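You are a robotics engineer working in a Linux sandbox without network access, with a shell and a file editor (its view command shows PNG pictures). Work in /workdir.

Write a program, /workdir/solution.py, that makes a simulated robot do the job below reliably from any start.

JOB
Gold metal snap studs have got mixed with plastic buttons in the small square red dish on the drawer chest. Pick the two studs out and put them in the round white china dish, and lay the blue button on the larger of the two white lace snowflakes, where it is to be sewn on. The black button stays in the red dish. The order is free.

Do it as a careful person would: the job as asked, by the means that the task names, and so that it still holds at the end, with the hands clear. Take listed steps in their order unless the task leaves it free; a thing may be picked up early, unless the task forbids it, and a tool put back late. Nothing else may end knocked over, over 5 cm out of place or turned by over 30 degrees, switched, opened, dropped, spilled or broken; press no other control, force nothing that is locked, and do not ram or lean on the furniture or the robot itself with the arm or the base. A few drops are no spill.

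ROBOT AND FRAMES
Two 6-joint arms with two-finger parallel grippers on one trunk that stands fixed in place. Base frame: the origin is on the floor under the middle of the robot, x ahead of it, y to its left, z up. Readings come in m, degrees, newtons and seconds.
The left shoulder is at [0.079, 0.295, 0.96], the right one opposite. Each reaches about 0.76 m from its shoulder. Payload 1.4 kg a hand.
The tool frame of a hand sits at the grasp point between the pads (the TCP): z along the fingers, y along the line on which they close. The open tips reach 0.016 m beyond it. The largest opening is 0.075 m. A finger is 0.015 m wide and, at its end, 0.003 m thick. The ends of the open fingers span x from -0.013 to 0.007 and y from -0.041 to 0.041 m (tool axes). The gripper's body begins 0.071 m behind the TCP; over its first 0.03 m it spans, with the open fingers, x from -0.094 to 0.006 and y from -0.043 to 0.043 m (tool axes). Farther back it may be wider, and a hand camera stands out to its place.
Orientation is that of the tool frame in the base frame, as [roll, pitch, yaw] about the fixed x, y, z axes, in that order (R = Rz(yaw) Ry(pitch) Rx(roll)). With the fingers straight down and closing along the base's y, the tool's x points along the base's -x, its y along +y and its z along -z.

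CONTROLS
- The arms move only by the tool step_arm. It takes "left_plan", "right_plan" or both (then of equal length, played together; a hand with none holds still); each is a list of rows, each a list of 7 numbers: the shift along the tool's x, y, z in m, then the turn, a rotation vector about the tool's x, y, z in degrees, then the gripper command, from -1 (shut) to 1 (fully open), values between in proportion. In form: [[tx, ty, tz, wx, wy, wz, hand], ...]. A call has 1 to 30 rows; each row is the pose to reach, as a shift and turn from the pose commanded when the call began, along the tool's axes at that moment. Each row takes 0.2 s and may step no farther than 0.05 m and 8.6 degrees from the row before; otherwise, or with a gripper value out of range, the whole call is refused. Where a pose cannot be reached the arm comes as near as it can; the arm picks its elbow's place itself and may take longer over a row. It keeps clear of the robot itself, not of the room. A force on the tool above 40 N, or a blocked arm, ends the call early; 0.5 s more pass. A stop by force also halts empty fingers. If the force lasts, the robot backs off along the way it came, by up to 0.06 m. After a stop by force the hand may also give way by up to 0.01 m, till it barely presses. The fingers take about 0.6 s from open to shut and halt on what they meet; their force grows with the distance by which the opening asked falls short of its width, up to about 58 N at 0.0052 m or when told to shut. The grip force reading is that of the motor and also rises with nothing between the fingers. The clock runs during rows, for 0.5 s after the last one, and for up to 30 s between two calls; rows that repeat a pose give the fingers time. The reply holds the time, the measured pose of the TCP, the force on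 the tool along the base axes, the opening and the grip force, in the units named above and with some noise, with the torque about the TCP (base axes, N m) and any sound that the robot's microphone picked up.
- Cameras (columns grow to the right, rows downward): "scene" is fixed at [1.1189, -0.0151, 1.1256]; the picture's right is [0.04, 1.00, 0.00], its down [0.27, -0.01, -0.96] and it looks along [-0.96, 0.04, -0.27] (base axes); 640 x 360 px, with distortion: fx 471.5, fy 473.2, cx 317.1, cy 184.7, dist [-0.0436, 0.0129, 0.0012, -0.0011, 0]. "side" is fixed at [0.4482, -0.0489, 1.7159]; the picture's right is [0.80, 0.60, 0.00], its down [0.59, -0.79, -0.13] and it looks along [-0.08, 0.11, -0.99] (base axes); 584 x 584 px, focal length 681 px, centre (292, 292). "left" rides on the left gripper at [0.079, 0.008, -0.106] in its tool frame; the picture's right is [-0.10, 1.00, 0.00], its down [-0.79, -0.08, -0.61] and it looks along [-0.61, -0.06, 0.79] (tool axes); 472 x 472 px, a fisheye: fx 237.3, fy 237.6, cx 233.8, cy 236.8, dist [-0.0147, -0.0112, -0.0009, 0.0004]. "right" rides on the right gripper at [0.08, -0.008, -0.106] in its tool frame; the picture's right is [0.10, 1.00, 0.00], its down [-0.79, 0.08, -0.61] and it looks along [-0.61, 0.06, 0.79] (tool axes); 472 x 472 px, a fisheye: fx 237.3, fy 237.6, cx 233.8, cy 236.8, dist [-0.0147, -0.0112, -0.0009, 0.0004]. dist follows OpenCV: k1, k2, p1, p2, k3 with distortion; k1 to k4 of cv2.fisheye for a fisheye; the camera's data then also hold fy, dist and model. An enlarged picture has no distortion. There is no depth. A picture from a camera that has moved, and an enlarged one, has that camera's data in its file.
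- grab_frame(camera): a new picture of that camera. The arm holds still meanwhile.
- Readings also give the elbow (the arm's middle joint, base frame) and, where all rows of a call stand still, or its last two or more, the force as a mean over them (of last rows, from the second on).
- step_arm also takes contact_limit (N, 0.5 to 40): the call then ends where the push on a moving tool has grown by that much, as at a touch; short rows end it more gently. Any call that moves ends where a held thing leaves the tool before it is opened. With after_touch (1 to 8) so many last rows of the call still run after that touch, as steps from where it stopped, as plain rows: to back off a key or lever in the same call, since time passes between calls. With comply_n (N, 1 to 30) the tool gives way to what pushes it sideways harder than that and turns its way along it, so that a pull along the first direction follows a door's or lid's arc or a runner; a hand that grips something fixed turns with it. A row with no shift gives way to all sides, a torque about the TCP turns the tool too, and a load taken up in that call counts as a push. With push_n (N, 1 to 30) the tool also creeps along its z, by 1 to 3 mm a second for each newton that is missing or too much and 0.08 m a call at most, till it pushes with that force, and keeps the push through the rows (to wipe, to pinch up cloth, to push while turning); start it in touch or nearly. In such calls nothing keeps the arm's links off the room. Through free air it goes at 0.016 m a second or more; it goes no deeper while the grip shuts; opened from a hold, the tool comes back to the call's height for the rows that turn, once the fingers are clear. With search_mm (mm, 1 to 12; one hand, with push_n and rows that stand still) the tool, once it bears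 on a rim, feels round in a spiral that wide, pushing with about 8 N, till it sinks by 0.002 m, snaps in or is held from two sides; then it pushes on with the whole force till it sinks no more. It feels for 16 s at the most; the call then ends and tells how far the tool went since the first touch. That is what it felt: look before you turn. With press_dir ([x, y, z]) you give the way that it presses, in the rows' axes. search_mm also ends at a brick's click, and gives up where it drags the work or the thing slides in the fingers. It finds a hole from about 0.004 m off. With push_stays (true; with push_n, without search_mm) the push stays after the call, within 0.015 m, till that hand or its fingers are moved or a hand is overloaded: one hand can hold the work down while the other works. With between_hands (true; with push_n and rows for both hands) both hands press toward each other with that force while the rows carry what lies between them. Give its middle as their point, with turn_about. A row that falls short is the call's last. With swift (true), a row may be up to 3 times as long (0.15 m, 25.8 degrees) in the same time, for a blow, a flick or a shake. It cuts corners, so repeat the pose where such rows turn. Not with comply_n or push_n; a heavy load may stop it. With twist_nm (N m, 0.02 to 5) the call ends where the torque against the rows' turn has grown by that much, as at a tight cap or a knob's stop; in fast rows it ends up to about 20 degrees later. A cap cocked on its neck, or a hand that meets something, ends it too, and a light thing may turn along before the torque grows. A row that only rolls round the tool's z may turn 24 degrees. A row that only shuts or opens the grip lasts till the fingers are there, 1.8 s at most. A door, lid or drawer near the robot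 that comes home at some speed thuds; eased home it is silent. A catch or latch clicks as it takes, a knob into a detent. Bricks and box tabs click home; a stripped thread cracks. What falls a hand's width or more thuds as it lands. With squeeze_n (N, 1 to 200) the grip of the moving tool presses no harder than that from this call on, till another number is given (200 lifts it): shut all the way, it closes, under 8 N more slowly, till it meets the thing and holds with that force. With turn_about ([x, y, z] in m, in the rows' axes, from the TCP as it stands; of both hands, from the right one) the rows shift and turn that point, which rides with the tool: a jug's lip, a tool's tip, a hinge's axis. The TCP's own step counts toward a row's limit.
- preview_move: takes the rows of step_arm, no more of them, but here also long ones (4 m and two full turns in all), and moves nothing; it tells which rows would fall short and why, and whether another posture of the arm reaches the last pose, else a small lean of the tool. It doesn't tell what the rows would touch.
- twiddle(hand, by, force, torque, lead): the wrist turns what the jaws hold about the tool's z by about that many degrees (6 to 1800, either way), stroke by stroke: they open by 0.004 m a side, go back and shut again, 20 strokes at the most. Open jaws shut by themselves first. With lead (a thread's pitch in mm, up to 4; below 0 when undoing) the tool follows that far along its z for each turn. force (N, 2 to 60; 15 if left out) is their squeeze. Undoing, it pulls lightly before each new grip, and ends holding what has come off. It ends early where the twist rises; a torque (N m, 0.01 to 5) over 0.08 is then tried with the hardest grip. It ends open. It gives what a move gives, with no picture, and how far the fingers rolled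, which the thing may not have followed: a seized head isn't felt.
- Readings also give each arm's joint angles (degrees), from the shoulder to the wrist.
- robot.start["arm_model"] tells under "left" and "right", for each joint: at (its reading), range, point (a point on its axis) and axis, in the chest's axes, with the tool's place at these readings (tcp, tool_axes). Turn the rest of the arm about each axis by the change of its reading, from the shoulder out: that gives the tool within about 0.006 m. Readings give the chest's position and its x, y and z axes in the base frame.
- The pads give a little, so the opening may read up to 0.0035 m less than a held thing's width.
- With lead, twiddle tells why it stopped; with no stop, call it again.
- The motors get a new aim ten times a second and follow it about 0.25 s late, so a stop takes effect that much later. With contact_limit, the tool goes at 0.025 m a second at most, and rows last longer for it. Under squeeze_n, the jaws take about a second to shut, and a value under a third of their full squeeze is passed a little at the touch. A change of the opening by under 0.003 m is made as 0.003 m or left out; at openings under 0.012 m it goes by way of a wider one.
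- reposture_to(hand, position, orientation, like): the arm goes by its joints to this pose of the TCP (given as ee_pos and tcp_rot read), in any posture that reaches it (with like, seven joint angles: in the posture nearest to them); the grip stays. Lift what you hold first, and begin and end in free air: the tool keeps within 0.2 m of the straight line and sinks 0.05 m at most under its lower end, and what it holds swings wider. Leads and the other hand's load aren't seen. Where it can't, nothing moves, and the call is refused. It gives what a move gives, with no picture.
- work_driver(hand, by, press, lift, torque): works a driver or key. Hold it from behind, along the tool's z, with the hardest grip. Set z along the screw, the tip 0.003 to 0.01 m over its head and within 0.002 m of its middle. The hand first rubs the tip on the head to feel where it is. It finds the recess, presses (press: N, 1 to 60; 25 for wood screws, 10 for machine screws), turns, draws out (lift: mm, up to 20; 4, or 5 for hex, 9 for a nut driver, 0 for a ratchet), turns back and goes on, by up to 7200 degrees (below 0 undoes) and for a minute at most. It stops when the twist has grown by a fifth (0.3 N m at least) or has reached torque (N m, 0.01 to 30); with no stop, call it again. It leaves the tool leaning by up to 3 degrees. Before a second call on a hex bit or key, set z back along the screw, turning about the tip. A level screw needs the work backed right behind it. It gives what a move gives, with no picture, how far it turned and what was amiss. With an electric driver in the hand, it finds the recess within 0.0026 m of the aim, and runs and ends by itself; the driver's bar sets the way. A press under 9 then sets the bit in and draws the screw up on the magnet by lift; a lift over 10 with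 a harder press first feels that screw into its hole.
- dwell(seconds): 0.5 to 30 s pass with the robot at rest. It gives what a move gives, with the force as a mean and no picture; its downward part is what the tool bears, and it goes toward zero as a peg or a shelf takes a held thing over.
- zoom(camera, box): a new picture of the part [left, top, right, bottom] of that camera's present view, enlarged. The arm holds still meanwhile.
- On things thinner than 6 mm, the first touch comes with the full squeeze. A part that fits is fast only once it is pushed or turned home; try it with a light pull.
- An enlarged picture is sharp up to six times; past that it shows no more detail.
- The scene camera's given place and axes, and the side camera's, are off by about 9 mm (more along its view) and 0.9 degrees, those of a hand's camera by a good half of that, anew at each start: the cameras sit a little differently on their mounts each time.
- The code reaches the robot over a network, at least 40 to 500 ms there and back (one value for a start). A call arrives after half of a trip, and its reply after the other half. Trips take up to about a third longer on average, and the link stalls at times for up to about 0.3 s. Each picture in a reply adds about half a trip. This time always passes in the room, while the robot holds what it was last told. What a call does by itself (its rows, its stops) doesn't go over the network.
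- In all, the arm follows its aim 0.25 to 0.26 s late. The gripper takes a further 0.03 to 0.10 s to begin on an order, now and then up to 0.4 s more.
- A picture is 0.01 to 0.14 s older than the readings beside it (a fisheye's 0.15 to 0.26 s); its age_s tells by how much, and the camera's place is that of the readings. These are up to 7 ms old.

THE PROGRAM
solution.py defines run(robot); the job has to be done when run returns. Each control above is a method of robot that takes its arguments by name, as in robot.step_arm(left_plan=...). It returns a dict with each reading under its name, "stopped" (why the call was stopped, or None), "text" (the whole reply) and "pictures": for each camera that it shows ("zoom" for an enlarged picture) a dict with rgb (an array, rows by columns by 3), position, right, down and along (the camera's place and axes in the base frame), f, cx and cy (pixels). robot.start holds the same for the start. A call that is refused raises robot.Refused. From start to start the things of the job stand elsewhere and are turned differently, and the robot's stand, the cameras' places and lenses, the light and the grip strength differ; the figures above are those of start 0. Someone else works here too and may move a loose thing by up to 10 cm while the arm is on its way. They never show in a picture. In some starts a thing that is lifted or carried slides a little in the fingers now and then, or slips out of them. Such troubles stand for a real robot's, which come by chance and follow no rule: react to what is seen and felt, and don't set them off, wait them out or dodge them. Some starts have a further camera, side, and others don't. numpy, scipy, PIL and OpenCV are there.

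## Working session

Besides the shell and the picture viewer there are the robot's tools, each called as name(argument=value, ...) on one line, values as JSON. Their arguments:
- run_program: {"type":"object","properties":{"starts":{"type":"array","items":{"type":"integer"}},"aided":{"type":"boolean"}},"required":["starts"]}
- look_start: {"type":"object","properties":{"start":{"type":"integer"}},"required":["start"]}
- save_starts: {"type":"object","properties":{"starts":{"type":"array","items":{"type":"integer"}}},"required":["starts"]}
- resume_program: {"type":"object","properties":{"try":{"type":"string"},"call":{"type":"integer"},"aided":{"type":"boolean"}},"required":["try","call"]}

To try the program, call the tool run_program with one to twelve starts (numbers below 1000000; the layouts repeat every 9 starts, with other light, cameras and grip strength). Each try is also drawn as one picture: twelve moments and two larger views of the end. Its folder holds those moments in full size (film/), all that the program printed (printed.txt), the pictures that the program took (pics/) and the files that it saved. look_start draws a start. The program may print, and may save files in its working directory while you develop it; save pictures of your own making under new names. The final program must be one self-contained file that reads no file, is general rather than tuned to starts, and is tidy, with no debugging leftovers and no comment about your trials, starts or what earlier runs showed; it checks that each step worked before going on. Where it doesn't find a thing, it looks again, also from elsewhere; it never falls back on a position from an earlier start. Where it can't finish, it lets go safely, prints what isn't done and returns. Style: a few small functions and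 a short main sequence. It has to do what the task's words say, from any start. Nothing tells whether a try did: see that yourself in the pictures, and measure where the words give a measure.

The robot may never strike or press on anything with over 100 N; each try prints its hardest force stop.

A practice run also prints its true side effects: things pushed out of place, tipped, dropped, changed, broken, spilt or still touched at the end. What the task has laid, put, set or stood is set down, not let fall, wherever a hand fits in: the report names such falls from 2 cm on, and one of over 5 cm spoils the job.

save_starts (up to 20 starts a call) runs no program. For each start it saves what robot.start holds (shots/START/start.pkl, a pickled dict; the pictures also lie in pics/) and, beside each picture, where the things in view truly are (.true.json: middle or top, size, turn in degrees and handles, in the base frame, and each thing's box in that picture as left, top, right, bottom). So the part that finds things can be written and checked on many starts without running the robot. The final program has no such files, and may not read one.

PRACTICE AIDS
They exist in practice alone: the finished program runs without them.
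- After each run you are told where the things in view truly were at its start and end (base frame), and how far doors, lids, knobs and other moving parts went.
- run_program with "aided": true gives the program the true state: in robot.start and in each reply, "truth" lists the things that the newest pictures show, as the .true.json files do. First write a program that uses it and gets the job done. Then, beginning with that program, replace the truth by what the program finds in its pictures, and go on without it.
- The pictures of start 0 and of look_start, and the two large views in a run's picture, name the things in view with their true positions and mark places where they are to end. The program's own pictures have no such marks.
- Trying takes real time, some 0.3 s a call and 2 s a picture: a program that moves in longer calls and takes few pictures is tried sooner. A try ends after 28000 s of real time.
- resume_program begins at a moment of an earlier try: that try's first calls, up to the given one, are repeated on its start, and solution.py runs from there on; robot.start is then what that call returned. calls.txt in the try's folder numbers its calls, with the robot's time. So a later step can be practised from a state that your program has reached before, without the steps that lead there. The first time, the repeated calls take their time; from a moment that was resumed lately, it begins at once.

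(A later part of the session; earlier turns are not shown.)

run_program(starts=[48,53,52,50], aided=true)

```text
start 48: the program ran to its end; ended at 333 s after 259 calls; force stops 0; side effects: button was pushed out of place; picture: runs/028_start48/film.png
truly, at the start (base frame, m): snap stud middle [0.432, 0.028, 0.767], turned -90.0 degrees; bead dish middle [0.448, -0.206, 0.78], turned -4.0 degrees; snap stud middle [0.432, -0.008, 0.767], turned -90.0 degrees; button middle [0.468, -0.008, 0.767], turned -90.0 degrees; large lace snowflake middle [0.47, 0.191, 0.763], turned -78.0 degrees; stud dish middle [0.45, 0.01, 0.767], turned -90.0 degrees; button middle [0.468, 0.028, 0.766], turned -90.0 degrees; small lace snowflake middle [0.516, 0.095, 0.763], turned -85.0 degrees; christmas stocking middle [0.55, -0.061, 0.762], its own corners [[0.562, 0.169, 0.763], [0.434, -0.212, 0.761], [0.731, -0.004, 0.763], [0.643, 0.124, 0.764]], 100% lying open; top chest drawer middle [0.568, 0.03, 0.684], slid to 0.0 (shut 0.0, open 0.344)
truly, at the end (base frame, m): snap stud middle [0.433, 0.025, 0.767], turned -91.0 degrees; bead dish middle [0.448, -0.206, 0.78], turned -4.0 degrees; snap stud middle [0.432, -0.011, 0.767], turned -92.0 degrees; button middle [0.465, 0.192, 0.771], turned -101.0 degrees; large lace snowflake middle [0.47, 0.191, 0.763], turned -78.0 degrees; button middle [0.47, 0.19, 0.767], turned -103.0 degrees; small lace snowflake middle [0.516, 0.095, 0.763], turned -85.0 degrees; lace house middle [0.574, -0.493, 0.813], turned -57.0 degrees; stud dish middle [0.451, 0.006, 0.767], turned -92.0 degrees; table runner middle [0.493, -0.555, 0.746], its own corners [[0.04, -0.378, 0.746], [0.04, -0.74, 0.746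], [0.946, -0.74, 0.746], [0.946, -0.362, 0.746]], 100% lying open; christmas stocking middle [0.55, -0.061, 0.762], its own corners [[0.562, 0.169, 0.763], [0.434, -0.212, 0.761], [0.731, -0.004, 0.763], [0.643, 0.124, 0.764]], 100% lying open; lace card middle [0.698, -0.464, 0.819], turned -90.0 degrees; lace bowl middle [0.68, -0.191, 0.778], turned -78.0 degrees
truly, parts that move: top chest drawer slides from 0 (shut) to 344 (open) mm: 0 at the start, 0 to 0 on the way, 0 at the end; second chest drawer slides from 0 (shut) to 344 (open) mm: 0 at the start, 0 to 0 on the way, 0 at the end; third chest drawer slides from 0 (shut) to 344 (open) mm: 0 at the start, 0 to 0 on the way, 0 at the end
Not done: the black button is not to be seen in the red dish.

start 53: the program ran to its end; ended at 265 s after 192 calls; force stops 0; side effects: button tipped; button was pushed out of place; picture: runs/028_start53/film.png
truly, at the start (base frame, m): snap stud middle [0.432, -0.022, 0.766], turned -90.0 degrees; bead dish middle [0.464, -0.243, 0.78], turned -82.0 degrees; snap stud middle [0.432, -0.058, 0.767], turned -90.0 degrees; button middle [0.468, -0.058, 0.766], turned -90.0 degrees; large lace snowflake middle [0.47, 0.141, 0.763], turned -78.0 degrees; stud dish middle [0.45, -0.04, 0.766], turned -90.0 degrees; button middle [0.468, -0.022, 0.766], turned -90.0 degrees; christmas stocking middle [0.55, -0.111, 0.762], its own corners [[0.562, 0.119, 0.763], [0.43, -0.266, 0.762], [0.731, -0.054, 0.763], [0.643, 0.074, 0.764]], 100% lying open; small lace snowflake middle [0.516, 0.045, 0.763], turned -85.0 degrees; lace bowl middle [0.68, -0.241, 0.778], turned -78.0 degrees; top chest drawer middle [0.568, -0.02, 0.684], slid to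 0.0 (shut 0.0, open 0.344)
truly, at the end (base frame, m): snap stud middle [0.435, -0.024, 0.767], turned -91.0 degrees; bead dish middle [0.464, -0.243, 0.78], turned -82.0 degrees; snap stud middle [0.435, -0.06, 0.767], turned -93.0 degrees; button middle [0.468, 0.139, 0.767], turned -103.0 degrees; large lace snowflake middle [0.47, 0.141, 0.763], turned -78.0 degrees; stud dish middle [0.453, -0.043, 0.766], turned -90.0 degrees; christmas stocking middle [0.55, -0.111, 0.762], its own corners [[0.562, 0.119, 0.763], [0.43, -0.266, 0.762], [0.731, -0.054, 0.763], [0.643, 0.074, 0.764]], 100% lying open; button middle [0.485, -0.018, 0.775], turned 93.0 degrees; small lace snowflake middle [0.516, 0.045, 0.763], turned -85.0 degrees; lace house middle [0.574, -0.543, 0.813], turned -57.0 degrees; lace bowl middle [0.68, -0.241, 0.778], turned -78.0 degrees; table runner middle [0.493, -0.605, 0.746], its own corners [[0.04, -0.428, 0.746], [0.04, -0.79, 0.746], [0.946, -0.79, 0.746], [0.946, -0.412, 0.746]], 100% lying open
truly, parts that move: top chest drawer slides from 0 (shut) to 344 (open) mm: 0 at the start, 0 to 0 on the way, 0 at the end; second chest drawer slides from 0 (shut) to 344 (open) mm: 0 at the start, 0 to 0 on the way, 0 at the end; third chest drawer slides from 0 (shut) to 344 (open) mm: 0 at the start, 0 to 0 on the way, 0 at the end; fourth chest drawer slides from 0 (shut) to 344 (open) mm: 0 at the start, 0 to 0 on the way, 0 at the end
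Not done: the black button is not to be seen in the red dish.

start 52: the program ran to its end; ended at 487 s after 476 calls; force stops 0; side effects: none; picture: runs/028_start52/film.png
truly, at the start (base frame, m): snap stud middle [0.382, -0.022, 0.767], turned -90.0 degrees; bead dish middle [0.412, -0.277, 0.779], turned 5.0 degrees; snap stud middle [0.382, -0.058, 0.767], turned -90.0 degrees; button middle [0.418, -0.058, 0.767], turned -90.0 degrees; large lace snowflake middle [0.42, 0.141, 0.763], turned -78.0 degrees; stud dish middle [0.4, -0.04, 0.767], turned -90.0 degrees; button middle [0.418, -0.022, 0.766], turned -90.0 degrees; small lace snowflake middle [0.466, 0.045, 0.763], turned -85.0 degrees; christmas stocking middle [0.5, -0.111, 0.762], its own corners [[0.512, 0.119, 0.763], [0.382, -0.266, 0.761], [0.681, -0.054, 0.763], [0.593, 0.074, 0.764]], 100% lying open; top chest drawer middle [0.518, -0.02, 0.684], slid to 0.0 (shut 0.0, open 0.344); lace bowl middle [0.63, -0.241, 0.778], turned -78.0 degrees; quilted placemat middle [0.63, 0.077, 0.761], its own corners [[0.422, 0.225, 0.762], [0.564, -0.154, 0.762], [0.849, -0.068, 0.762], [0.694, 0.31, 0.762]], 100% lying open; tumbler ruler middle [0.683, 0.101, 0.859], turned -62.0 degrees
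truly, at the end (base frame, m): snap stud middle [0.397, -0.026, 0.767], turned -92.0 degrees; bead dish middle [0.412, -0.277, 0.779], turned 5.0 degrees; snap stud middle [0.393, -0.062, 0.768], turned -92.0 degrees; button middle [0.425, 0.138, 0.767], turned -25.0 degrees; large lace snowflake middle [0.42, 0.141, 0.763], turned -78.0 degrees; button middle [0.418, -0.05, 0.767], turned -93.0 degrees; stud dish middle [0.415, -0.046, 0.767], turned -93.0 degrees; christmas stocking middle [0.502, -0.112, 0.762], its own corners [[0.512, 0.119, 0.763], [0.382, -0.266, 0.761], [0.682, -0.053, 0.763], [0.589, 0.073, 0.765]], 100% lying open; small lace snowflake middle [0.466, 0.045, 0.763], turned -85.0 degrees; lace house middle [0.524, -0.543, 0.813], turned -57.0 degrees; lace bowl middle [0.63, -0.241, 0.778], turned -78.0 degrees; table runner middle [0.443, -0.605, 0.746], its own corners [[-0.01, -0.427, 0.746], [-0.01, -0.79, 0.746], [0.896, -0.79, 0.746], [0.896, -0.412, 0.746]], 100% lying open; lace card middle [0.648, -0.514, 0.819], turned -90.0 degrees; tumbler ruler middle [0.683, 0.101, 0.859], turned -62.0 degrees; quilted placemat middle [0.63, 0.077, 0.761], its own corners [[0.422, 0.225, 0.762], [0.564, -0.154, 0.762], [0.849, -0.068, 0.762], [0.694, 0.31, 0.762]], 100% lying open
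truly, parts that move: top chest drawer slides from 0 (shut) to 344 (open) mm: 0 at the start, 0 to 0 on the way, 0 at the end; second chest drawer slides from 0 (shut) to 344 (open) mm: 0 at the start, 0 to 0 on the way, 0 at the end; third chest drawer slides from 0 (shut) to 344 (open) mm: 0 at the start, 0 to 0 on the way, 0 at the end

start 50: the program ran to its end; ended at 187 s after 127 calls; force stops 0; side effects: button was pushed out of place; picture: runs/028_start50/film.png
truly, at the start (base frame, m): snap stud middle [0.432, 0.028, 0.767], turned -90.0 degrees; bead dish middle [0.462, -0.196, 0.78], turned 100.0 degrees; snap stud middle [0.432, -0.008, 0.767], turned -90.0 degrees; button middle [0.468, -0.008, 0.767], turned -90.0 degrees; large lace snowflake middle [0.47, 0.191, 0.763], turned -78.0 degrees; stud dish middle [0.45, 0.01, 0.767], turned -90.0 degrees; button middle [0.468, 0.028, 0.766], turned -90.0 degrees; small lace snowflake middle [0.516, 0.095, 0.763], turned -85.0 degrees; christmas stocking middle [0.55, -0.061, 0.762], its own corners [[0.562, 0.169, 0.763], [0.432, -0.215, 0.766], [0.731, -0.004, 0.763], [0.643, 0.124, 0.764]], 100% lying open; top chest drawer middle [0.568, 0.03, 0.684], slid to 0.0 (shut 0.0, open 0.344); quilted placemat middle [0.68, 0.127, 0.761], its own corners [[0.472, 0.275, 0.762], [0.614, -0.104, 0.762], [0.899, -0.018, 0.762], [0.744, 0.36, 0.762]], 100% lying open; lace bowl middle [0.68, -0.191, 0.778], turned -78.0 degrees; tumbler ruler middle [0.733, 0.151, 0.859], turned -62.0 degrees
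truly, at the end (base frame, m): snap stud middle [0.434, 0.027, 0.767], turned -91.0 degrees; bead dish middle [0.462, -0.196, 0.78], turned 100.0 degrees; snap stud middle [0.434, -0.009, 0.767], turned -91.0 degrees; button middle [0.47, 0.19, 0.771], turned 20.0 degrees; large lace snowflake middle [0.47, 0.191, 0.763], turned -78.0 degrees; button middle [0.471, 0.19, 0.767], turned 18.0 degrees; small lace snowflake middle [0.516, 0.095, 0.763], turned -85.0 degrees; lace house middle [0.574, -0.493, 0.813], turned -57.0 degrees; stud dish middle [0.452, 0.008, 0.767], turned -91.0 degrees; table runner middle [0.493, -0.555, 0.746], its own corners [[0.04, -0.378, 0.746], [0.04, -0.74, 0.746], [0.946, -0.74, 0.746], [0.946, -0.362, 0.746]], 100% lying open; christmas stocking middle [0.55, -0.061, 0.762], its own corners [[0.562, 0.169, 0.763], [0.432, -0.215, 0.766], [0.731, -0.004, 0.763], [0.643, 0.124, 0.764]], 100% lying open; lace card middle [0.698, -0.464, 0.819], turned -90.0 degrees; lace bowl middle [0.68, -0.191, 0.778], turned -78.0 degrees
truly, parts that move: top chest drawer slides from 0 (shut) to 344 (open) mm: 0 at the start, 0 to 0 on the way, 0 at the end; second chest drawer slides from 0 (shut) to 344 (open) mm: 0 at the start, 0 to 0 on the way, 0 at the end; third chest drawer slides from 0 (shut) to 344 (open) mm: 0 at the start, 0 to 0 on the way, 0 at the end
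Not done: the black button is not to be seen in the red dish.
```

```bash
cd /workdir; cat runs/028_*/brief.txt | sed -E 's/rel z/down/g; s/sag.*eye \[[^]]*\]//' | cut -c1-260
```

```text
  left table 759  | r0.2 yaw-50 lean13 b4 op29 | z764.0 | shut g20.9 | rel [5.2 2.4 2. ] g20.9 | blue True | down766.9 F1.2 | PUTBACK | COVERED black button | n=0 | 
    t87 loose [491.6  20.9 764.3] | r0.1 yaw30 lean8 b6 op30 | z768.6 | z768.2 | ease [ 1.  -1.   4.5] | shut g20.9 | rel [5.4 1.5 7. ] g20.9 | blue True | carry None g20.9 | down773.3 F0.9 | PUTBACK | n=0 | 
    t181 loose [488.6  21.9 771.8] | r0.1 yaw-100 lean2 b3 op30 | z767.9 | ease [0.2 2.3 5.3] | shut g0.0 | rel [3.8 0.3 7. ] g30.0 | carry None g30.0 | n=0 | 
    t241 loose [492.4  23.1 771.8] | r0.1 yaw30 lean13 b4 op31 | z765.3 | z765.3 | shut g21.3 | rel [ 2.7 -0.4  2. ] g21.3 | blue True | carry [483.9 195.8 766.7] g21.3 | down767.9 F0.5 | n=1 | n=0

  left table 761  | r0.2 yaw-50 lean13 b4 op29 | z764.0 | shut g20.5 | rel [5.  1.3 2. ] g20.5 | blue True | down767.0 F4.4 | PUTBACK | COVERED black button | n=0 | 
    t103 loose [484.   19.8 764.1] | r0.1 yaw-90 lean2 b3 op30 | z762.8 | ease [1.  2.8 3.2] | shut g20.9 | rel [4.3 0.5 7. ] g20.9 | blue True | carry [477.2 196.5 766.1] g20.9 | down768.2 F1.2 | n=1 | n=0

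  left table 759  | r0.2 yaw-50 lean2 b5 op29 | z763.8 | shut g20.8 | rel [8.1 0.3 2. ] g20.8 | down765.3 F0.5 | PUTBACK | COVERED blue button | n=0 | 
    t77 loose [424.8 -60.4 763.3] | r0.2 yaw10 lean30 b8 op30 | z769.7 | z767.7 | ease [-1.6  1.7  4.2] | shut g0.0 | rel [ 6.4 -0.6  7. ] g30.0 | SHIFTED BLACK | n=0 | 
    t134 loose [436.1 -68.6 763.3] | r0.4 yaw20 lean30 b9 op27 | z773.6 | z767.8 | ease [-1.7  1.5  3.9] | shut g20.8 | rel [6.4 0.4 7. ] g20.8 | down776.0 F1.1 | PUTBACK | SHIFTED BLACK | n=0 | 
    t205 loose [408.8 -42.6 772. ] | r0.1 yaw40 lean4 b3 op31 | z764.9 | shut g21.1 | rel [8.1 0.8 2. ] g21.1 | down766.6 F1.8 | PUTBACK | SHIFTED BLACK | n=0 | 
    t254 loose [430.6 -61.1 765. ] | r0.1 yaw-110 lean2 b5 op30 | z764.0 | shut g21.0 | rel [5.7 1.8 2. ] g21.0 | down764.6 F1.3 | PUTBACK | SHIFTED BLACK | n=0 | n=0 | 
    t311 loose [424.8 -32.6 763.8] | r0.1 yaw-50 lean2 b5 op30 | z766.1 | ease [2.6 2.8 5.3] | shut g0.0 | rel [ 2.4 -1.   7. ] g30.0 | SHIFTED BLACK | n=0 | 
    t352 loose [426.8 -32.4 763.8] | r0.1 yaw-50 lean2 b5 op31 | z766.5 | ease [-0.5 -0.1  3.7] | shut g20.8 | rel [ 0.3 -0.5  7. ] g20.8 | down767.8 F0.2 | PUTBACK | SHIFTED BLACK | n=0 | 
    t400 loose [424.6 -29.1 770.2] | r0.7 yaw-50 lean8 b5 op28 | z764.8 | z766.2 | z763.2 | shut g20.8 | rel [ 4.4 -2.6  2. ] g20.8 | blue True | carry [422.8 145.1 763.9] g20.8 | down766.8 F0.3 | n=1 | n=1

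  left table 760  | r0.1 yaw-50 lean13 b4 op30 | z769.5 | shut g20.6 | rel [ 6.  -0.3  2. ] g20.6 | down772.1 F4.5 | PUTBACK | COVERED blue button | n=0 | 
    t90 loose [451.  -83.7 769.7] | r0.1 yaw-10 lean18 b7 op31 | z770.1 | ease [ 0.2 -0.   4.9] | shut g0.0 | rel [3.2 0.6 7. ] g31.0 | carry None g31.0 | n=0 | 
    t145 loose [452.2 -82.9 769.7] | r0.1 yaw-10 lean18 b7 op31 | z769.5 | ease [1.  0.5 4.9] | shut g0.0 | rel [ 5.3 -0.8  7. ] g31.0 | carry None g31.0 | n=0 | 
    t196 loose [461.5 -85.4 769.7] | r0.3 yaw40 lean24 b3 op29 | z770.3 | shut g20.7 | rel [ 1.1 -1.2  2. ] g20.7 | blue True | carry [460.9 125.8 771.6] g20.7 | down772.2 F0.6 | n=1 | n=0
```

```bash
cd /workdir; cp dev/final_v16.py dev/final.py; cp dev/final.py solution.py; python -c "import solution"; diff dev/final_v15.py solution.py | grep -c '^[<>]'; awk 'length>120' solution.py; tail -78 solution.py | head -48
```

```text
42
    hand.table = hand.known[TRAY].centre[2] - TRAY_OUTLINE


def find_black(hand, view):
    """The black button, if it is clearly seen in the tray."""
    spots = find_items(view, BLACK, hand.table + TRAY.floor)
    return best(spot for spot in spots if spot.score >= 1 and hand.in_tray(spot.centre))


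def under_black(hand, item, centre, view):
    """Whether the black button overlaps an item and is the upper one, which shows more of its rim."""
    black = find_black(hand, view)
    if black is None or flat(black.centre - centre) > BLACK.radius + item.radius / 2:
        return False
    return measure_item(view, BLACK, black.centre, 0.004).score > measure_item(view, item, centre, 0.004).score


def shift_black(hand, view):
    """Move the black button to a bare part of the tray."""
    black = find_black(hand, view)
    if black:
        shift = hand.known[TRAY].centre + clear_patch(hand, view, TRAY) - black.centre
        fetch(hand, BLACK, black.centre, view, 0)
        if hand.holds:
            put_back(hand, BLACK, at_height(shift, 0))
        rise(hand, BOWL.rim + 0.02)


def deliver(hand, item, count, goal):
    """Move items to their goal till that many are seen lying there."""
    tried = []
    for turn in (0,) * count + (0, 30, -30):
        view = locate(hand, goal, turn)
        if count_on(hand, view, item, goal) >= count:
            return True
        offset = clear_patch(hand, view, goal)
        found = find_loose(hand, item, goal, turn, tried)
        if found and under_black(hand, item, *found):
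            shift_black(hand, found[1])
        elif found:
            tried.append(found[0])
            fetch(hand, item, *found, turn)
            bring(hand, item, goal, offset)
    return count_on(hand, locate(hand, goal), item, goal) >= count


def park(hand):
    hand.move(hand.pivot + [0.24, 0, 0.05], attitude(0, 0), MAX_GAP)
```

run_program(starts=[82,83,84,85,86,87,88,89,90,91])

```text
start 82: the program ran to its end; ended at 277 s after 269 calls; force stops 0; side effects: snap stud was let fall 4 cm into its place; picture: runs/029_start82/film.png
truly, at the start (base frame, m): snap stud middle [0.432, 0.028, 0.767], turned -90.0 degrees; bead dish middle [0.46, -0.198, 0.78], turned 158.0 degrees; snap stud middle [0.432, -0.008, 0.767], turned -90.0 degrees; button middle [0.468, -0.008, 0.767], turned -90.0 degrees; large lace snowflake middle [0.47, 0.191, 0.763], turned -78.0 degrees; stud dish middle [0.45, 0.01, 0.767], turned -90.0 degrees; button middle [0.468, 0.028, 0.766], turned -90.0 degrees; small lace snowflake middle [0.516, 0.095, 0.763], turned -85.0 degrees; christmas stocking middle [0.55, -0.061, 0.762], its own corners [[0.562, 0.169, 0.763], [0.431, -0.216, 0.762], [0.731, -0.004, 0.763], [0.643, 0.124, 0.764]], 100% lying open; top chest drawer middle [0.568, 0.03, 0.684], slid to 0.0 (shut 0.0, open 0.344); quilted placemat middle [0.68, 0.127, 0.761], its own corners [[0.472, 0.275, 0.762], [0.614, -0.104, 0.762], [0.899, -0.018, 0.762], [0.744, 0.36, 0.762]], 100% lying open; lace bowl middle [0.68, -0.191, 0.778], turned -78.0 degrees; tumbler ruler middle [0.733, 0.151, 0.859], turned -62.0 degrees
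truly, at the end (base frame, m): snap stud middle [0.443, -0.208, 0.771], turned -26.0 degrees; bead dish middle [0.46, -0.198, 0.78], turned 158.0 degrees; snap stud middle [0.455, -0.199, 0.771], turned -124.0 degrees; button middle [0.471, 0.19, 0.767], turned -11.0 degrees; large lace snowflake middle [0.47, 0.191, 0.763], turned -77.0 degrees; small lace snowflake middle [0.516, 0.095, 0.763], turned -85.0 degrees; button middle [0.468, 0.031, 0.766], turned -90.0 degrees; lace house middle [0.574, -0.493, 0.813], turned -57.0 degrees; stud dish middle [0.452, 0.014, 0.767], turned -92.0 degrees; table runner middle [0.493, -0.555, 0.746], its own corners [[0.04, -0.378, 0.746], [0.04, -0.74, 0.746], [0.946, -0.74, 0.746], [0.946, -0.362, 0.746]], 100% lying open; christmas stocking middle [0.55, -0.061, 0.762], its own corners [[0.562, 0.169, 0.763], [0.431, -0.217, 0.762], [0.731, -0.004, 0.763], [0.643, 0.124, 0.764]], 100% lying open; lace card middle [0.698, -0.464, 0.819], turned -90.0 degrees; lace bowl middle [0.68, -0.191, 0.778], turned -78.0 degrees
truly, parts that move: top chest drawer slides from 0 (shut) to 344 (open) mm: 0 at the start, 0 to 0 on the way, 0 at the end; second chest drawer slides from 0 (shut) to 344 (open) mm: 0 at the start, 0 to 0 on the way, 0 at the end; third chest drawer slides from 0 (shut) to 344 (open) mm: 0 at the start, 0 to 0 on the way, 0 at the end

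start 83: the program ran to its end; ended at 430 s after 447 calls; force stops 0; side effects: none; picture: runs/029_start83/film.png
truly, at the start (base frame, m): snap stud middle [0.382, 0.028, 0.767], turned -90.0 degrees; bead dish middle [0.408, -0.201, 0.78], turned 67.0 degrees; snap stud middle [0.382, -0.008, 0.767], turned -90.0 degrees; button middle [0.418, -0.008, 0.767], turned -90.0 degrees; large lace snowflake middle [0.42, 0.191, 0.763], turned -78.0 degrees; stud dish middle [0.4, 0.01, 0.767], turned -90.0 degrees; button middle [0.418, 0.028, 0.766], turned -90.0 degrees; small lace snowflake middle [0.466, 0.095, 0.763], turned -85.0 degrees; christmas stocking middle [0.5, -0.061, 0.762], its own corners [[0.512, 0.169, 0.763], [0.381, -0.214, 0.763], [0.681, -0.004, 0.763], [0.593, 0.124, 0.764]], 100% lying open; lace bowl middle [0.63, -0.191, 0.778], turned -78.0 degrees; tumbler ruler middle [0.683, 0.151, 0.859], turned -62.0 degrees; top chest drawer middle [0.518, 0.03, 0.684], slid to 0.0 (shut 0.0, open 0.344); quilted placemat middle [0.63, 0.127, 0.761], its own corners [[0.422, 0.275, 0.762], [0.564, -0.104, 0.762], [0.849, -0.018, 0.762], [0.694, 0.36, 0.762]], 100% lying open; wrought easel middle [0.697, 0.154, 0.887], turned -62.0 degrees
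truly, at the end (base frame, m): snap stud middle [0.414, -0.191, 0.771], turned -91.0 degrees; bead dish middle [0.408, -0.201, 0.78], turned 67.0 degrees; snap stud middle [0.402, -0.204, 0.771], turned -159.0 degrees; button middle [0.417, 0.195, 0.767], turned -1.0 degrees; large lace snowflake middle [0.42, 0.195, 0.763], turned -76.0 degrees; small lace snowflake middle [0.467, 0.103, 0.763], turned -90.0 degrees; lace house middle [0.524, -0.493, 0.813], turned -57.0 degrees; button middle [0.433, 0.031, 0.766], turned -93.0 degrees; stud dish middle [0.416, 0.019, 0.766], turned -93.0 degrees; table runner middle [0.443, -0.555, 0.746], its own corners [[-0.01, -0.377, 0.746], [-0.01, -0.74, 0.746], [0.896, -0.74, 0.746], [0.896, -0.362, 0.746]], 100% lying open; christmas stocking middle [0.499, -0.062, 0.763], its own corners [[0.512, 0.171, 0.763], [0.382, -0.214, 0.763], [0.679, -0.003, 0.763], [0.587, 0.122, 0.766]], 100% lying open; lace card middle [0.648, -0.464, 0.819], turned -90.0 degrees; lace bowl middle [0.63, -0.191, 0.778], turned -78.0 degrees; tumbler ruler middle [0.683, 0.151, 0.859], turned -62.0 degrees; quilted placemat middle [0.63, 0.127, 0.761], its own corners [[0.422, 0.275, 0.762], [0.564, -0.104, 0.762], [0.849, -0.018, 0.762], [0.694, 0.36, 0.762]], 100% lying open; wrought easel middle [0.697, 0.154, 0.887], turned -62.0 degrees
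truly, parts that move: top chest drawer slides from 0 (shut) to 344 (open) mm: 0 at the start, 0 to 0 on the way, 0 at the end; second chest drawer slides from 0 (shut) to 344 (open) mm: 0 at the start, 0 to 0 on the way, 0 at the end; third chest drawer slides from 0 (shut) to 344 (open) mm: 0 at the start, 0 to 0 on the way, 0 at the end; fourth chest drawer slides from 0 (shut) to 344 (open) mm: 0 at the start, 0 to 0 on the way, 0 at the end

start 84: the program ran to its end; ended at 268 s after 217 calls; force stops 0; side effects: none; picture: runs/029_start84/film.png
truly, at the start (base frame, m): snap stud middle [0.432, 0.028, 0.767], turned -90.0 degrees; bead dish middle [0.448, -0.206, 0.78], turned -4.0 degrees; snap stud middle [0.432, -0.008, 0.767], turned -90.0 degrees; button middle [0.468, -0.008, 0.767], turned -90.0 degrees; large lace snowflake middle [0.47, 0.191, 0.763], turned -78.0 degrees; stud dish middle [0.45, 0.01, 0.767], turned -90.0 degrees; button middle [0.468, 0.028, 0.766], turned -90.0 degrees; small lace snowflake middle [0.516, 0.096, 0.763], turned -85.0 degrees; christmas stocking middle [0.55, -0.06, 0.762], its own corners [[0.562, 0.169, 0.763], [0.434, -0.212, 0.761], [0.731, -0.004, 0.763], [0.643, 0.124, 0.764]], 100% lying open; top chest drawer middle [0.568, 0.03, 0.684], slid to 0.0 (shut 0.0, open 0.344); lace bowl middle [0.68, -0.191, 0.778], turned -78.0 degrees; quilted placemat middle [0.68, 0.127, 0.761], its own corners [[0.472, 0.275, 0.762], [0.614, -0.104, 0.762], [0.899, -0.018, 0.762], [0.744, 0.36, 0.762]], 100% lying open; tumbler ruler middle [0.733, 0.151, 0.859], turned -62.0 degrees
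truly, at the end (base frame, m): snap stud middle [0.445, -0.194, 0.771], turned 160.0 degrees; bead dish middle [0.448, -0.206, 0.78], turned -4.0 degrees; snap stud middle [0.443, -0.211, 0.771], turned -129.0 degrees; button middle [0.474, 0.191, 0.767], turned -12.0 degrees; large lace snowflake middle [0.469, 0.192, 0.763], turned -76.0 degrees; small lace snowflake middle [0.516, 0.096, 0.763], turned -85.0 degrees; lace house middle [0.574, -0.493, 0.813], turned -57.0 degrees; button middle [0.472, 0.032, 0.766], turned -93.0 degrees; stud dish middle [0.454, 0.017, 0.766], turned -95.0 degrees; table runner middle [0.493, -0.555, 0.746], its own corners [[0.04, -0.378, 0.746], [0.04, -0.74, 0.746], [0.946, -0.74, 0.746], [0.946, -0.362, 0.746]], 100% lying open; christmas stocking middle [0.55, -0.06, 0.762], its own corners [[0.562, 0.169, 0.763], [0.434, -0.212, 0.761], [0.731, -0.004, 0.763], [0.643, 0.124, 0.764]], 100% lying open; lace card middle [0.698, -0.464, 0.819], turned -90.0 degrees; lace bowl middle [0.68, -0.191, 0.778], turned -78.0 degrees
truly, parts that move: top chest drawer slides from 0 (shut) to 344 (open) mm: 0 at the start, 0 to 0 on the way, 0 at the end; second chest drawer slides from 0 (shut) to 344 (open) mm: 0 at the start, 0 to 0 on the way, 0 at the end; third chest drawer slides from 0 (shut) to 344 (open) mm: 0 at the start, 0 to 0 on the way, 0 at the end

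start 85: the program ran to its end; ended at 272 s after 212 calls; force stops 0; side effects: none; picture: runs/029_start85/film.png
truly, at the start (base frame, m): snap stud middle [0.432, -0.022, 0.767], turned -90.0 degrees; bead dish middle [0.473, -0.259, 0.78], turned -176.0 degrees; snap stud middle [0.432, -0.058, 0.767], turned -90.0 degrees; button middle [0.468, -0.058, 0.767], turned -90.0 degrees; large lace snowflake middle [0.47, 0.141, 0.763], turned -78.0 degrees; stud dish middle [0.45, -0.04, 0.767], turned -90.0 degrees; button middle [0.468, -0.022, 0.766], turned -90.0 degrees; small lace snowflake middle [0.516, 0.045, 0.763], turned -85.0 degrees; christmas stocking middle [0.55, -0.111, 0.762], its own corners [[0.562, 0.119, 0.763], [0.431, -0.266, 0.762], [0.731, -0.054, 0.763], [0.643, 0.074, 0.764]], 100% lying open; top chest drawer middle [0.568, -0.02, 0.684], slid to 0.0 (shut 0.0, open 0.344); lace bowl middle [0.68, -0.241, 0.778], turned -78.0 degrees
truly, at the end (base frame, m): snap stud middle [0.471, -0.244, 0.772], turned -55.0 degrees; bead dish middle [0.473, -0.259, 0.78], turned -177.0 degrees; snap stud middle [0.468, -0.262, 0.771], turned -131.0 degrees; button middle [0.473, 0.13, 0.767], turned -24.0 degrees; large lace snowflake middle [0.47, 0.141, 0.763], turned -78.0 degrees; stud dish middle [0.453, -0.037, 0.767], turned -91.0 degrees; button middle [0.47, -0.022, 0.766], turned -91.0 degrees; christmas stocking middle [0.55, -0.111, 0.762], its own corners [[0.562, 0.119, 0.763], [0.431, -0.265, 0.762], [0.731, -0.054, 0.763], [0.643, 0.074, 0.764]], 100% lying open; small lace snowflake middle [0.516, 0.045, 0.763], turned -85.0 degrees; lace house middle [0.574, -0.543, 0.813], turned -57.0 degrees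; table runner middle [0.493, -0.605, 0.746], its own corners [[0.04, -0.428, 0.746], [0.04, -0.79, 0.746], [0.946, -0.79, 0.746], [0.946, -0.412, 0.746]], 100% lying open; lace bowl middle [0.68, -0.241, 0.778], turned -78.0 degrees
truly, parts that move: top chest drawer slides from 0 (shut) to 344 (open) mm: 0 at the start, 0 to 0 on the way, 0 at the end; second chest drawer slides from 0 (shut) to 344 (open) mm: 0 at the start, 0 to 0 on the way, 0 at the end; third chest drawer slides from 0 (shut) to 344 (open) mm: 0 at the start, 0 to 0 on the way, 0 at the end

start 86: the program ran to its end; ended at 616 s after 479 calls; force stops 0; side effects: button was pushed out of place; picture: runs/029_start86/film.png
truly, at the start (base frame, m): snap stud middle [0.432, 0.028, 0.767], turned -90.0 degrees; bead dish middle [0.462, -0.196, 0.78], turned 99.0 degrees; snap stud middle [0.432, -0.008, 0.767], turned -90.0 degrees; button middle [0.468, -0.008, 0.767], turned -90.0 degrees; large lace snowflake middle [0.47, 0.191, 0.763], turned -78.0 degrees; stud dish middle [0.45, 0.01, 0.767], turned -90.0 degrees; button middle [0.468, 0.028, 0.766], turned -90.0 degrees; small lace snowflake middle [0.516, 0.095, 0.763], turned -85.0 degrees; christmas stocking middle [0.55, -0.061, 0.762], its own corners [[0.562, 0.169, 0.763], [0.432, -0.215, 0.766], [0.731, -0.004, 0.763], [0.643, 0.124, 0.764]], 100% lying open; top chest drawer middle [0.568, 0.03, 0.684], slid to 0.0 (shut 0.0, open 0.344)
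truly, at the end (base frame, m): snap stud middle [0.47, -0.204, 0.771], turned -102.0 degrees; bead dish middle [0.462, -0.197, 0.78], turned 99.0 degrees; snap stud middle [0.459, -0.197, 0.771], turned -134.0 degrees; button middle [0.464, 0.194, 0.771], turned 46.0 degrees; large lace snowflake middle [0.47, 0.191, 0.763], turned -78.0 degrees; button middle [0.464, 0.194, 0.767], turned 25.0 degrees; small lace snowflake middle [0.516, 0.095, 0.763], turned -85.0 degrees; lace house middle [0.574, -0.493, 0.813], turned -57.0 degrees; table runner middle [0.493, -0.555, 0.746], its own corners [[0.04, -0.378, 0.746], [0.04, -0.74, 0.746], [0.946, -0.74, 0.746], [0.946, -0.362, 0.746]], 100% lying open; stud dish middle [0.466, 0.007, 0.767], turned -94.0 degrees; christmas stocking middle [0.55, -0.061, 0.762], its own corners [[0.562, 0.169, 0.763], [0.432, -0.215, 0.766], [0.731, -0.004, 0.763], [0.642, 0.124, 0.764]], 100% lying open; lace card middle [0.698, -0.464, 0.819], turned -90.0 degrees; lace bowl middle [0.68, -0.191, 0.778], turned -78.0 degrees
truly, parts that move: top chest drawer slides from 0 (shut) to 344 (open) mm: 0 at the start, 0 to 0 on the way, 0 at the end; second chest drawer slides from 0 (shut) to 344 (open) mm: 0 at the start, 0 to 0 on the way, 0 at the end; third chest drawer slides from 0 (shut) to 344 (open) mm: 0 at the start, 0 to 0 on the way, 0 at the end
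Not done: the black button is not to be seen in the red dish.

start 87: the program ran to its end; ended at 206 s after 192 calls; force stops 0; side effects: none; picture: runs/029_start87/film.png
truly, at the start (base frame, m): snap stud middle [0.432, 0.028, 0.767], turned -90.0 degrees; bead dish middle [0.456, -0.233, 0.779], turned 114.0 degrees; snap stud middle [0.432, -0.008, 0.767], turned -90.0 degrees; button middle [0.468, -0.008, 0.767], turned -90.0 degrees; large lace snowflake middle [0.47, 0.191, 0.763], turned -78.0 degrees; stud dish middle [0.45, 0.01, 0.767], turned -90.0 degrees; button middle [0.468, 0.028, 0.766], turned -90.0 degrees; small lace snowflake middle [0.516, 0.095, 0.763], turned -85.0 degrees; christmas stocking middle [0.55, -0.06, 0.762], its own corners [[0.562, 0.169, 0.763], [0.432, -0.216, 0.761], [0.731, -0.004, 0.763], [0.643, 0.124, 0.764]], 100% lying open; top chest drawer middle [0.568, 0.03, 0.684], slid to 0.0 (shut 0.0, open 0.344); lace bowl middle [0.68, -0.191, 0.778], turned -78.0 degrees
truly, at the end (base frame, m): snap stud middle [0.46, -0.237, 0.77], turned -70.0 degrees; bead dish middle [0.456, -0.233, 0.779], turned 114.0 degrees; snap stud middle [0.446, -0.237, 0.77], turned -120.0 degrees; button middle [0.477, 0.188, 0.767], turned -16.0 degrees; large lace snowflake middle [0.47, 0.191, 0.763], turned -78.0 degrees; small lace snowflake middle [0.516, 0.095, 0.763], turned -85.0 degrees; lace house middle [0.574, -0.493, 0.813], turned -57.0 degrees; button middle [0.468, 0.029, 0.766], turned -90.0 degrees; stud dish middle [0.451, 0.013, 0.767], turned -91.0 degrees; table runner middle [0.493, -0.555, 0.746], its own corners [[0.04, -0.378, 0.746], [0.04, -0.74, 0.746], [0.946, -0.74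, 0.746], [0.946, -0.362, 0.746]], 100% lying open; christmas stocking middle [0.55, -0.061, 0.762], its own corners [[0.562, 0.169, 0.763], [0.432, -0.216, 0.761], [0.731, -0.004, 0.763], [0.643, 0.124, 0.764]], 100% lying open; lace card middle [0.698, -0.464, 0.819], turned -90.0 degrees; lace bowl middle [0.68, -0.191, 0.778], turned -78.0 degrees
truly, parts that move: top chest drawer slides from 0 (shut) to 344 (open) mm: 0 at the start, 0 to 0 on the way, 0 at the end; second chest drawer slides from 0 (shut) to 344 (open) mm: 0 at the start, 0 to 0 on the way, 0 at the end; third chest drawer slides from 0 (shut) to 344 (open) mm: 0 at the start, 0 to 0 on the way, 0 at the end; fourth chest drawer slides from 0 (shut) to 344 (open) mm: 0 at the start, 0 to 0 on the way, 0 at the end

start 88: the program ran to its end; ended at 622 s after 704 calls; force stops 0; side effects: none; picture: runs/029_start88/film.png
truly, at the start (base frame, m): snap stud middle [0.382, -0.022, 0.767], turned -90.0 degrees; bead dish middle [0.412, -0.277, 0.779], turned 5.0 degrees; snap stud middle [0.382, -0.058, 0.767], turned -90.0 degrees; button middle [0.418, -0.058, 0.767], turned -90.0 degrees; large lace snowflake middle [0.42, 0.141, 0.763], turned -78.0 degrees; stud dish middle [0.4, -0.04, 0.767], turned -90.0 degrees; button middle [0.418, -0.022, 0.766], turned -90.0 degrees; small lace snowflake middle [0.466, 0.045, 0.763], turned -85.0 degrees; christmas stocking middle [0.5, -0.111, 0.762], its own corners [[0.512, 0.119, 0.763], [0.382, -0.266, 0.761], [0.681, -0.054, 0.763], [0.593, 0.074, 0.764]], 100% lying open; lace bowl middle [0.63, -0.241, 0.778], turned -78.0 degrees; top chest drawer middle [0.518, -0.02, 0.684], slid to 0.0 (shut 0.0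, open 0.344); lace house middle [0.524, -0.543, 0.813], turned -57.0 degrees; quilted placemat middle [0.63, 0.077, 0.761], its own corners [[0.422, 0.225, 0.762], [0.564, -0.154, 0.762], [0.849, -0.068, 0.762], [0.694, 0.31, 0.762]], 100% lying open; tumbler ruler middle [0.683, 0.101, 0.859], turned -62.0 degrees; lace card middle [0.648, -0.514, 0.819], turned -90.0 degrees
truly, at the end (base frame, m): snap stud middle [0.402, -0.289, 0.771], turned -175.0 degrees; bead dish middle [0.412, -0.277, 0.779], turned 6.0 degrees; snap stud middle [0.398, -0.268, 0.771], turned -95.0 degrees; button middle [0.426, 0.138, 0.767], turned -22.0 degrees; large lace snowflake middle [0.42, 0.141, 0.763], turned -78.0 degrees; christmas stocking middle [0.498, -0.111, 0.762], its own corners [[0.512, 0.119, 0.763], [0.382, -0.266, 0.761], [0.679, -0.056, 0.763], [0.592, 0.073, 0.764]], 100% lying open; small lace snowflake middle [0.467, 0.046, 0.763], turned -85.0 degrees; stud dish middle [0.406, -0.021, 0.766], turned -94.0 degrees; lace house middle [0.524, -0.543, 0.813], turned -57.0 degrees; button middle [0.419, -0.008, 0.766], turned -91.0 degrees; lace bowl middle [0.63, -0.241, 0.778], turned -78.0 degrees; lace card middle [0.648, -0.514, 0.819], turned -90.0 degrees; table runner middle [0.443, -0.605, 0.746], its own corners [[-0.01, -0.427, 0.746], [-0.01, -0.79, 0.746], [0.896, -0.79, 0.746], [0.896, -0.412, 0.746]], 100% lying open; tumbler ruler middle [0.683, 0.101, 0.859], turned -62.0 degrees; quilted placemat middle [0.63, 0.077, 0.761], its own corners [[0.422, 0.225, 0.762], [0.564, -0.154, 0.762], [0.849, -0.068, 0.762], [0.694, 0.31, 0.762]], 100% lying open; wrought easel middle [0.697, 0.104, 0.887], turned -62.0 degrees
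truly, parts that move: top chest drawer slides from 0 (shut) to 344 (open) mm: 0 at the start, 0 to 0 on the way, 0 at the end; second chest drawer slides from 0 (shut) to 344 (open) mm: 0 at the start, 0 to 0 on the way, 0 at the end; third chest drawer slides from 0 (shut) to 344 (open) mm: 0 at the start, 0 to 0 on the way, 0 at the end; fourth chest drawer slides from 0 (shut) to 344 (open) mm: 0 at the start, 0 to 0 on the way, 0 at the end

start 89: the program ran to its end; ended at 275 s after 219 calls; force stops 0; side effects: snap stud was let fall 2 cm into its place; picture: runs/029_start89/film.png
truly, at the start (base frame, m): snap stud middle [0.432, -0.022, 0.766], turned -90.0 degrees; bead dish middle [0.464, -0.243, 0.78], turned -82.0 degrees; snap stud middle [0.432, -0.058, 0.767], turned -90.0 degrees; button middle [0.468, -0.058, 0.766], turned -90.0 degrees; large lace snowflake middle [0.47, 0.141, 0.763], turned -78.0 degrees; stud dish middle [0.45, -0.04, 0.766], turned -90.0 degrees; button middle [0.468, -0.022, 0.766], turned -90.0 degrees; small lace snowflake middle [0.516, 0.045, 0.763], turned -85.0 degrees; christmas stocking middle [0.55, -0.111, 0.762], its own corners [[0.562, 0.119, 0.763], [0.43, -0.266, 0.762], [0.731, -0.054, 0.763], [0.643, 0.074, 0.764]], 100% lying open; top chest drawer middle [0.568, -0.02, 0.684], slid to 0.0 (shut 0.0, open 0.344)
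truly, at the end (base frame, m): snap stud middle [0.462, -0.224, 0.771], turned -103.0 degrees; bead dish middle [0.464, -0.243, 0.78], turned -82.0 degrees; snap stud middle [0.459, -0.244, 0.771], turned -127.0 degrees; button middle [0.472, 0.138, 0.767], turned -47.0 degrees; large lace snowflake middle [0.47, 0.141, 0.763], turned -78.0 degrees; stud dish middle [0.448, -0.035, 0.766], turned -92.0 degrees; christmas stocking middle [0.55, -0.111, 0.762], its own corners [[0.562, 0.119, 0.763], [0.43, -0.266, 0.762], [0.731, -0.054, 0.763], [0.643, 0.074, 0.764]], 100% lying open; button middle [0.466, -0.02, 0.766], turned -91.0 degrees; small lace snowflake middle [0.516, 0.045, 0.763], turned -85.0 degrees; lace house middle [0.574, -0.543, 0.813], turned -57.0 degrees; lace bowl middle [0.68, -0.241, 0.778], turned -78.0 degrees; table runner middle [0.493, -0.605, 0.746], its own corners [[0.04, -0.428, 0.746], [0.04, -0.79, 0.746], [0.946, -0.79, 0.746], [0.946, -0.412, 0.746]], 100% lying open
truly, parts that move: top chest drawer slides from 0 (shut) to 344 (open) mm: 0 at the start, 0 to 0 on the way, 0 at the end; second chest drawer slides from 0 (shut) to 344 (open) mm: 0 at the start, 0 to 0 on the way, 0 at the end; third chest drawer slides from 0 (shut) to 344 (open) mm: 0 at the start, 0 to 0 on the way, 0 at the end; fourth chest drawer slides from 0 (shut) to 344 (open) mm: 0 at the start, 0 to 0 on the way, 0 at the end

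start 90: the program ran to its end; ended at 213 s after 187 calls; force stops 0; side effects: none; picture: runs/029_start90/film.png
truly, at the start (base frame, m): snap stud middle [0.432, 0.078, 0.767], turned -90.0 degrees; bead dish middle [0.447, -0.167, 0.78], turned -96.0 degrees; snap stud middle [0.432, 0.042, 0.767], turned -90.0 degrees; button middle [0.468, 0.042, 0.767], turned -90.0 degrees; large lace snowflake middle [0.47, 0.241, 0.763], turned -78.0 degrees; stud dish middle [0.45, 0.06, 0.767], turned -90.0 degrees; button middle [0.468, 0.078, 0.766], turned -90.0 degrees; small lace snowflake middle [0.516, 0.145, 0.763], turned -85.0 degrees; christmas stocking middle [0.55, -0.011, 0.762], its own corners [[0.562, 0.219, 0.763], [0.433, -0.162, 0.761], [0.731, 0.046, 0.763], [0.643, 0.174, 0.764]], 100% lying open; top chest drawer middle [0.568, 0.08, 0.684], slid to 0.0 (shut 0.0, open 0.344)
truly, at the end (base frame, m): snap stud middle [0.431, -0.183, 0.77], turned -26.0 degrees; bead dish middle [0.447, -0.167, 0.779], turned -96.0 degrees; snap stud middle [0.444, -0.167, 0.77], turned -114.0 degrees; button middle [0.469, 0.24, 0.767], turned -7.0 degrees; large lace snowflake middle [0.47, 0.241, 0.763], turned -78.0 degrees; small lace snowflake middle [0.516, 0.145, 0.763], turned -85.0 degrees; lace house middle [0.574, -0.443, 0.813], turned -57.0 degrees; button middle [0.472, 0.081, 0.766], turned -88.0 degrees; stud dish middle [0.459, 0.063, 0.767], turned -90.0 degrees; table runner middle [0.493, -0.505, 0.746], its own corners [[0.04, -0.328, 0.746], [0.04, -0.69, 0.746], [0.946, -0.69, 0.746], [0.946, -0.312, 0.746]], 100% lying open; lace card middle [0.698, -0.414, 0.819], turned -90.0 degrees; christmas stocking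 middle [0.55, -0.011, 0.762], its own corners [[0.562, 0.219, 0.763], [0.433, -0.162, 0.761], [0.731, 0.046, 0.763], [0.643, 0.174, 0.764]], 100% lying open; lace bowl middle [0.68, -0.141, 0.778], turned -78.0 degrees; tumbler ruler middle [0.733, 0.201, 0.859], turned -62.0 degrees
truly, parts that move: top chest drawer slides from 0 (shut) to 344 (open) mm: 0 at the start, 0 to 0 on the way, 0 at the end; second chest drawer slides from 0 (shut) to 344 (open) mm: 0 at the start, 0 to 0 on the way, 0 at the end; third chest drawer slides from 0 (shut) to 344 (open) mm: 0 at the start, 0 to 0 on the way, 0 at the end

start 91: the program ran to its end; ended at 202 s after 195 calls; force stops 0; side effects: none; picture: runs/029_start91/film.png
truly, at the start (base frame, m): snap stud middle [0.432, 0.028, 0.767], turned -90.0 degrees; bead dish middle [0.46, -0.198, 0.78], turned 158.0 degrees; snap stud middle [0.432, -0.008, 0.767], turned -90.0 degrees; button middle [0.468, -0.008, 0.767], turned -90.0 degrees; large lace snowflake middle [0.47, 0.191, 0.763], turned -78.0 degrees; stud dish middle [0.45, 0.01, 0.767], turned -90.0 degrees; button middle [0.468, 0.028, 0.766], turned -90.0 degrees; christmas stocking middle [0.55, -0.061, 0.762], its own corners [[0.562, 0.169, 0.763], [0.431, -0.216, 0.762], [0.731, -0.004, 0.763], [0.643, 0.124, 0.764]], 100% lying open; small lace snowflake middle [0.516, 0.095, 0.763], turned -85.0 degrees; top chest drawer middle [0.568, 0.03, 0.684], slid to 0.0 (shut 0.0, open 0.344); lace bowl middle [0.68, -0.191, 0.778], turned -78.0 degrees
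truly, at the end (base frame, m): snap stud middle [0.454, -0.201, 0.771], turned -78.0 degrees; bead dish middle [0.46, -0.198, 0.78], turned 158.0 degrees; snap stud middle [0.465, -0.19, 0.771], turned -166.0 degrees; button middle [0.472, 0.189, 0.767], turned -10.0 degrees; large lace snowflake middle [0.47, 0.191, 0.763], turned -78.0 degrees; small lace snowflake middle [0.516, 0.095, 0.763], turned -85.0 degrees; lace house middle [0.574, -0.493, 0.813], turned -57.0 degrees; button middle [0.47, 0.031, 0.766], turned -90.0 degrees; stud dish middle [0.454, 0.015, 0.767], turned -91.0 degrees; table runner middle [0.493, -0.555, 0.746], its own corners [[0.04, -0.378, 0.746], [0.04, -0.74, 0.746], [0.946, -0.74, 0.746], [0.946, -0.362, 0.746]], 100% lying open; christmas stocking middle [0.55, -0.061, 0.762], its own corners [[0.562, 0.169, 0.763], [0.431, -0.217, 0.762], [0.731, -0.004, 0.763], [0.643, 0.124, 0.764]], 100% lying open; lace card middle [0.698, -0.464, 0.819], turned -90.0 degrees; lace bowl middle [0.68, -0.191, 0.778], turned -78.0 degrees
truly, parts that move: top chest drawer slides from 0 (shut) to 344 (open) mm: 0 at the start, 0 to 0 on the way, 0 at the end; second chest drawer slides from 0 (shut) to 344 (open) mm: 0 at the start, 0 to 0 on the way, 0 at the end; third chest drawer slides from 0 (shut) to 344 (open) mm: 0 at the start, 0 to 0 on the way, 0 at the end
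```

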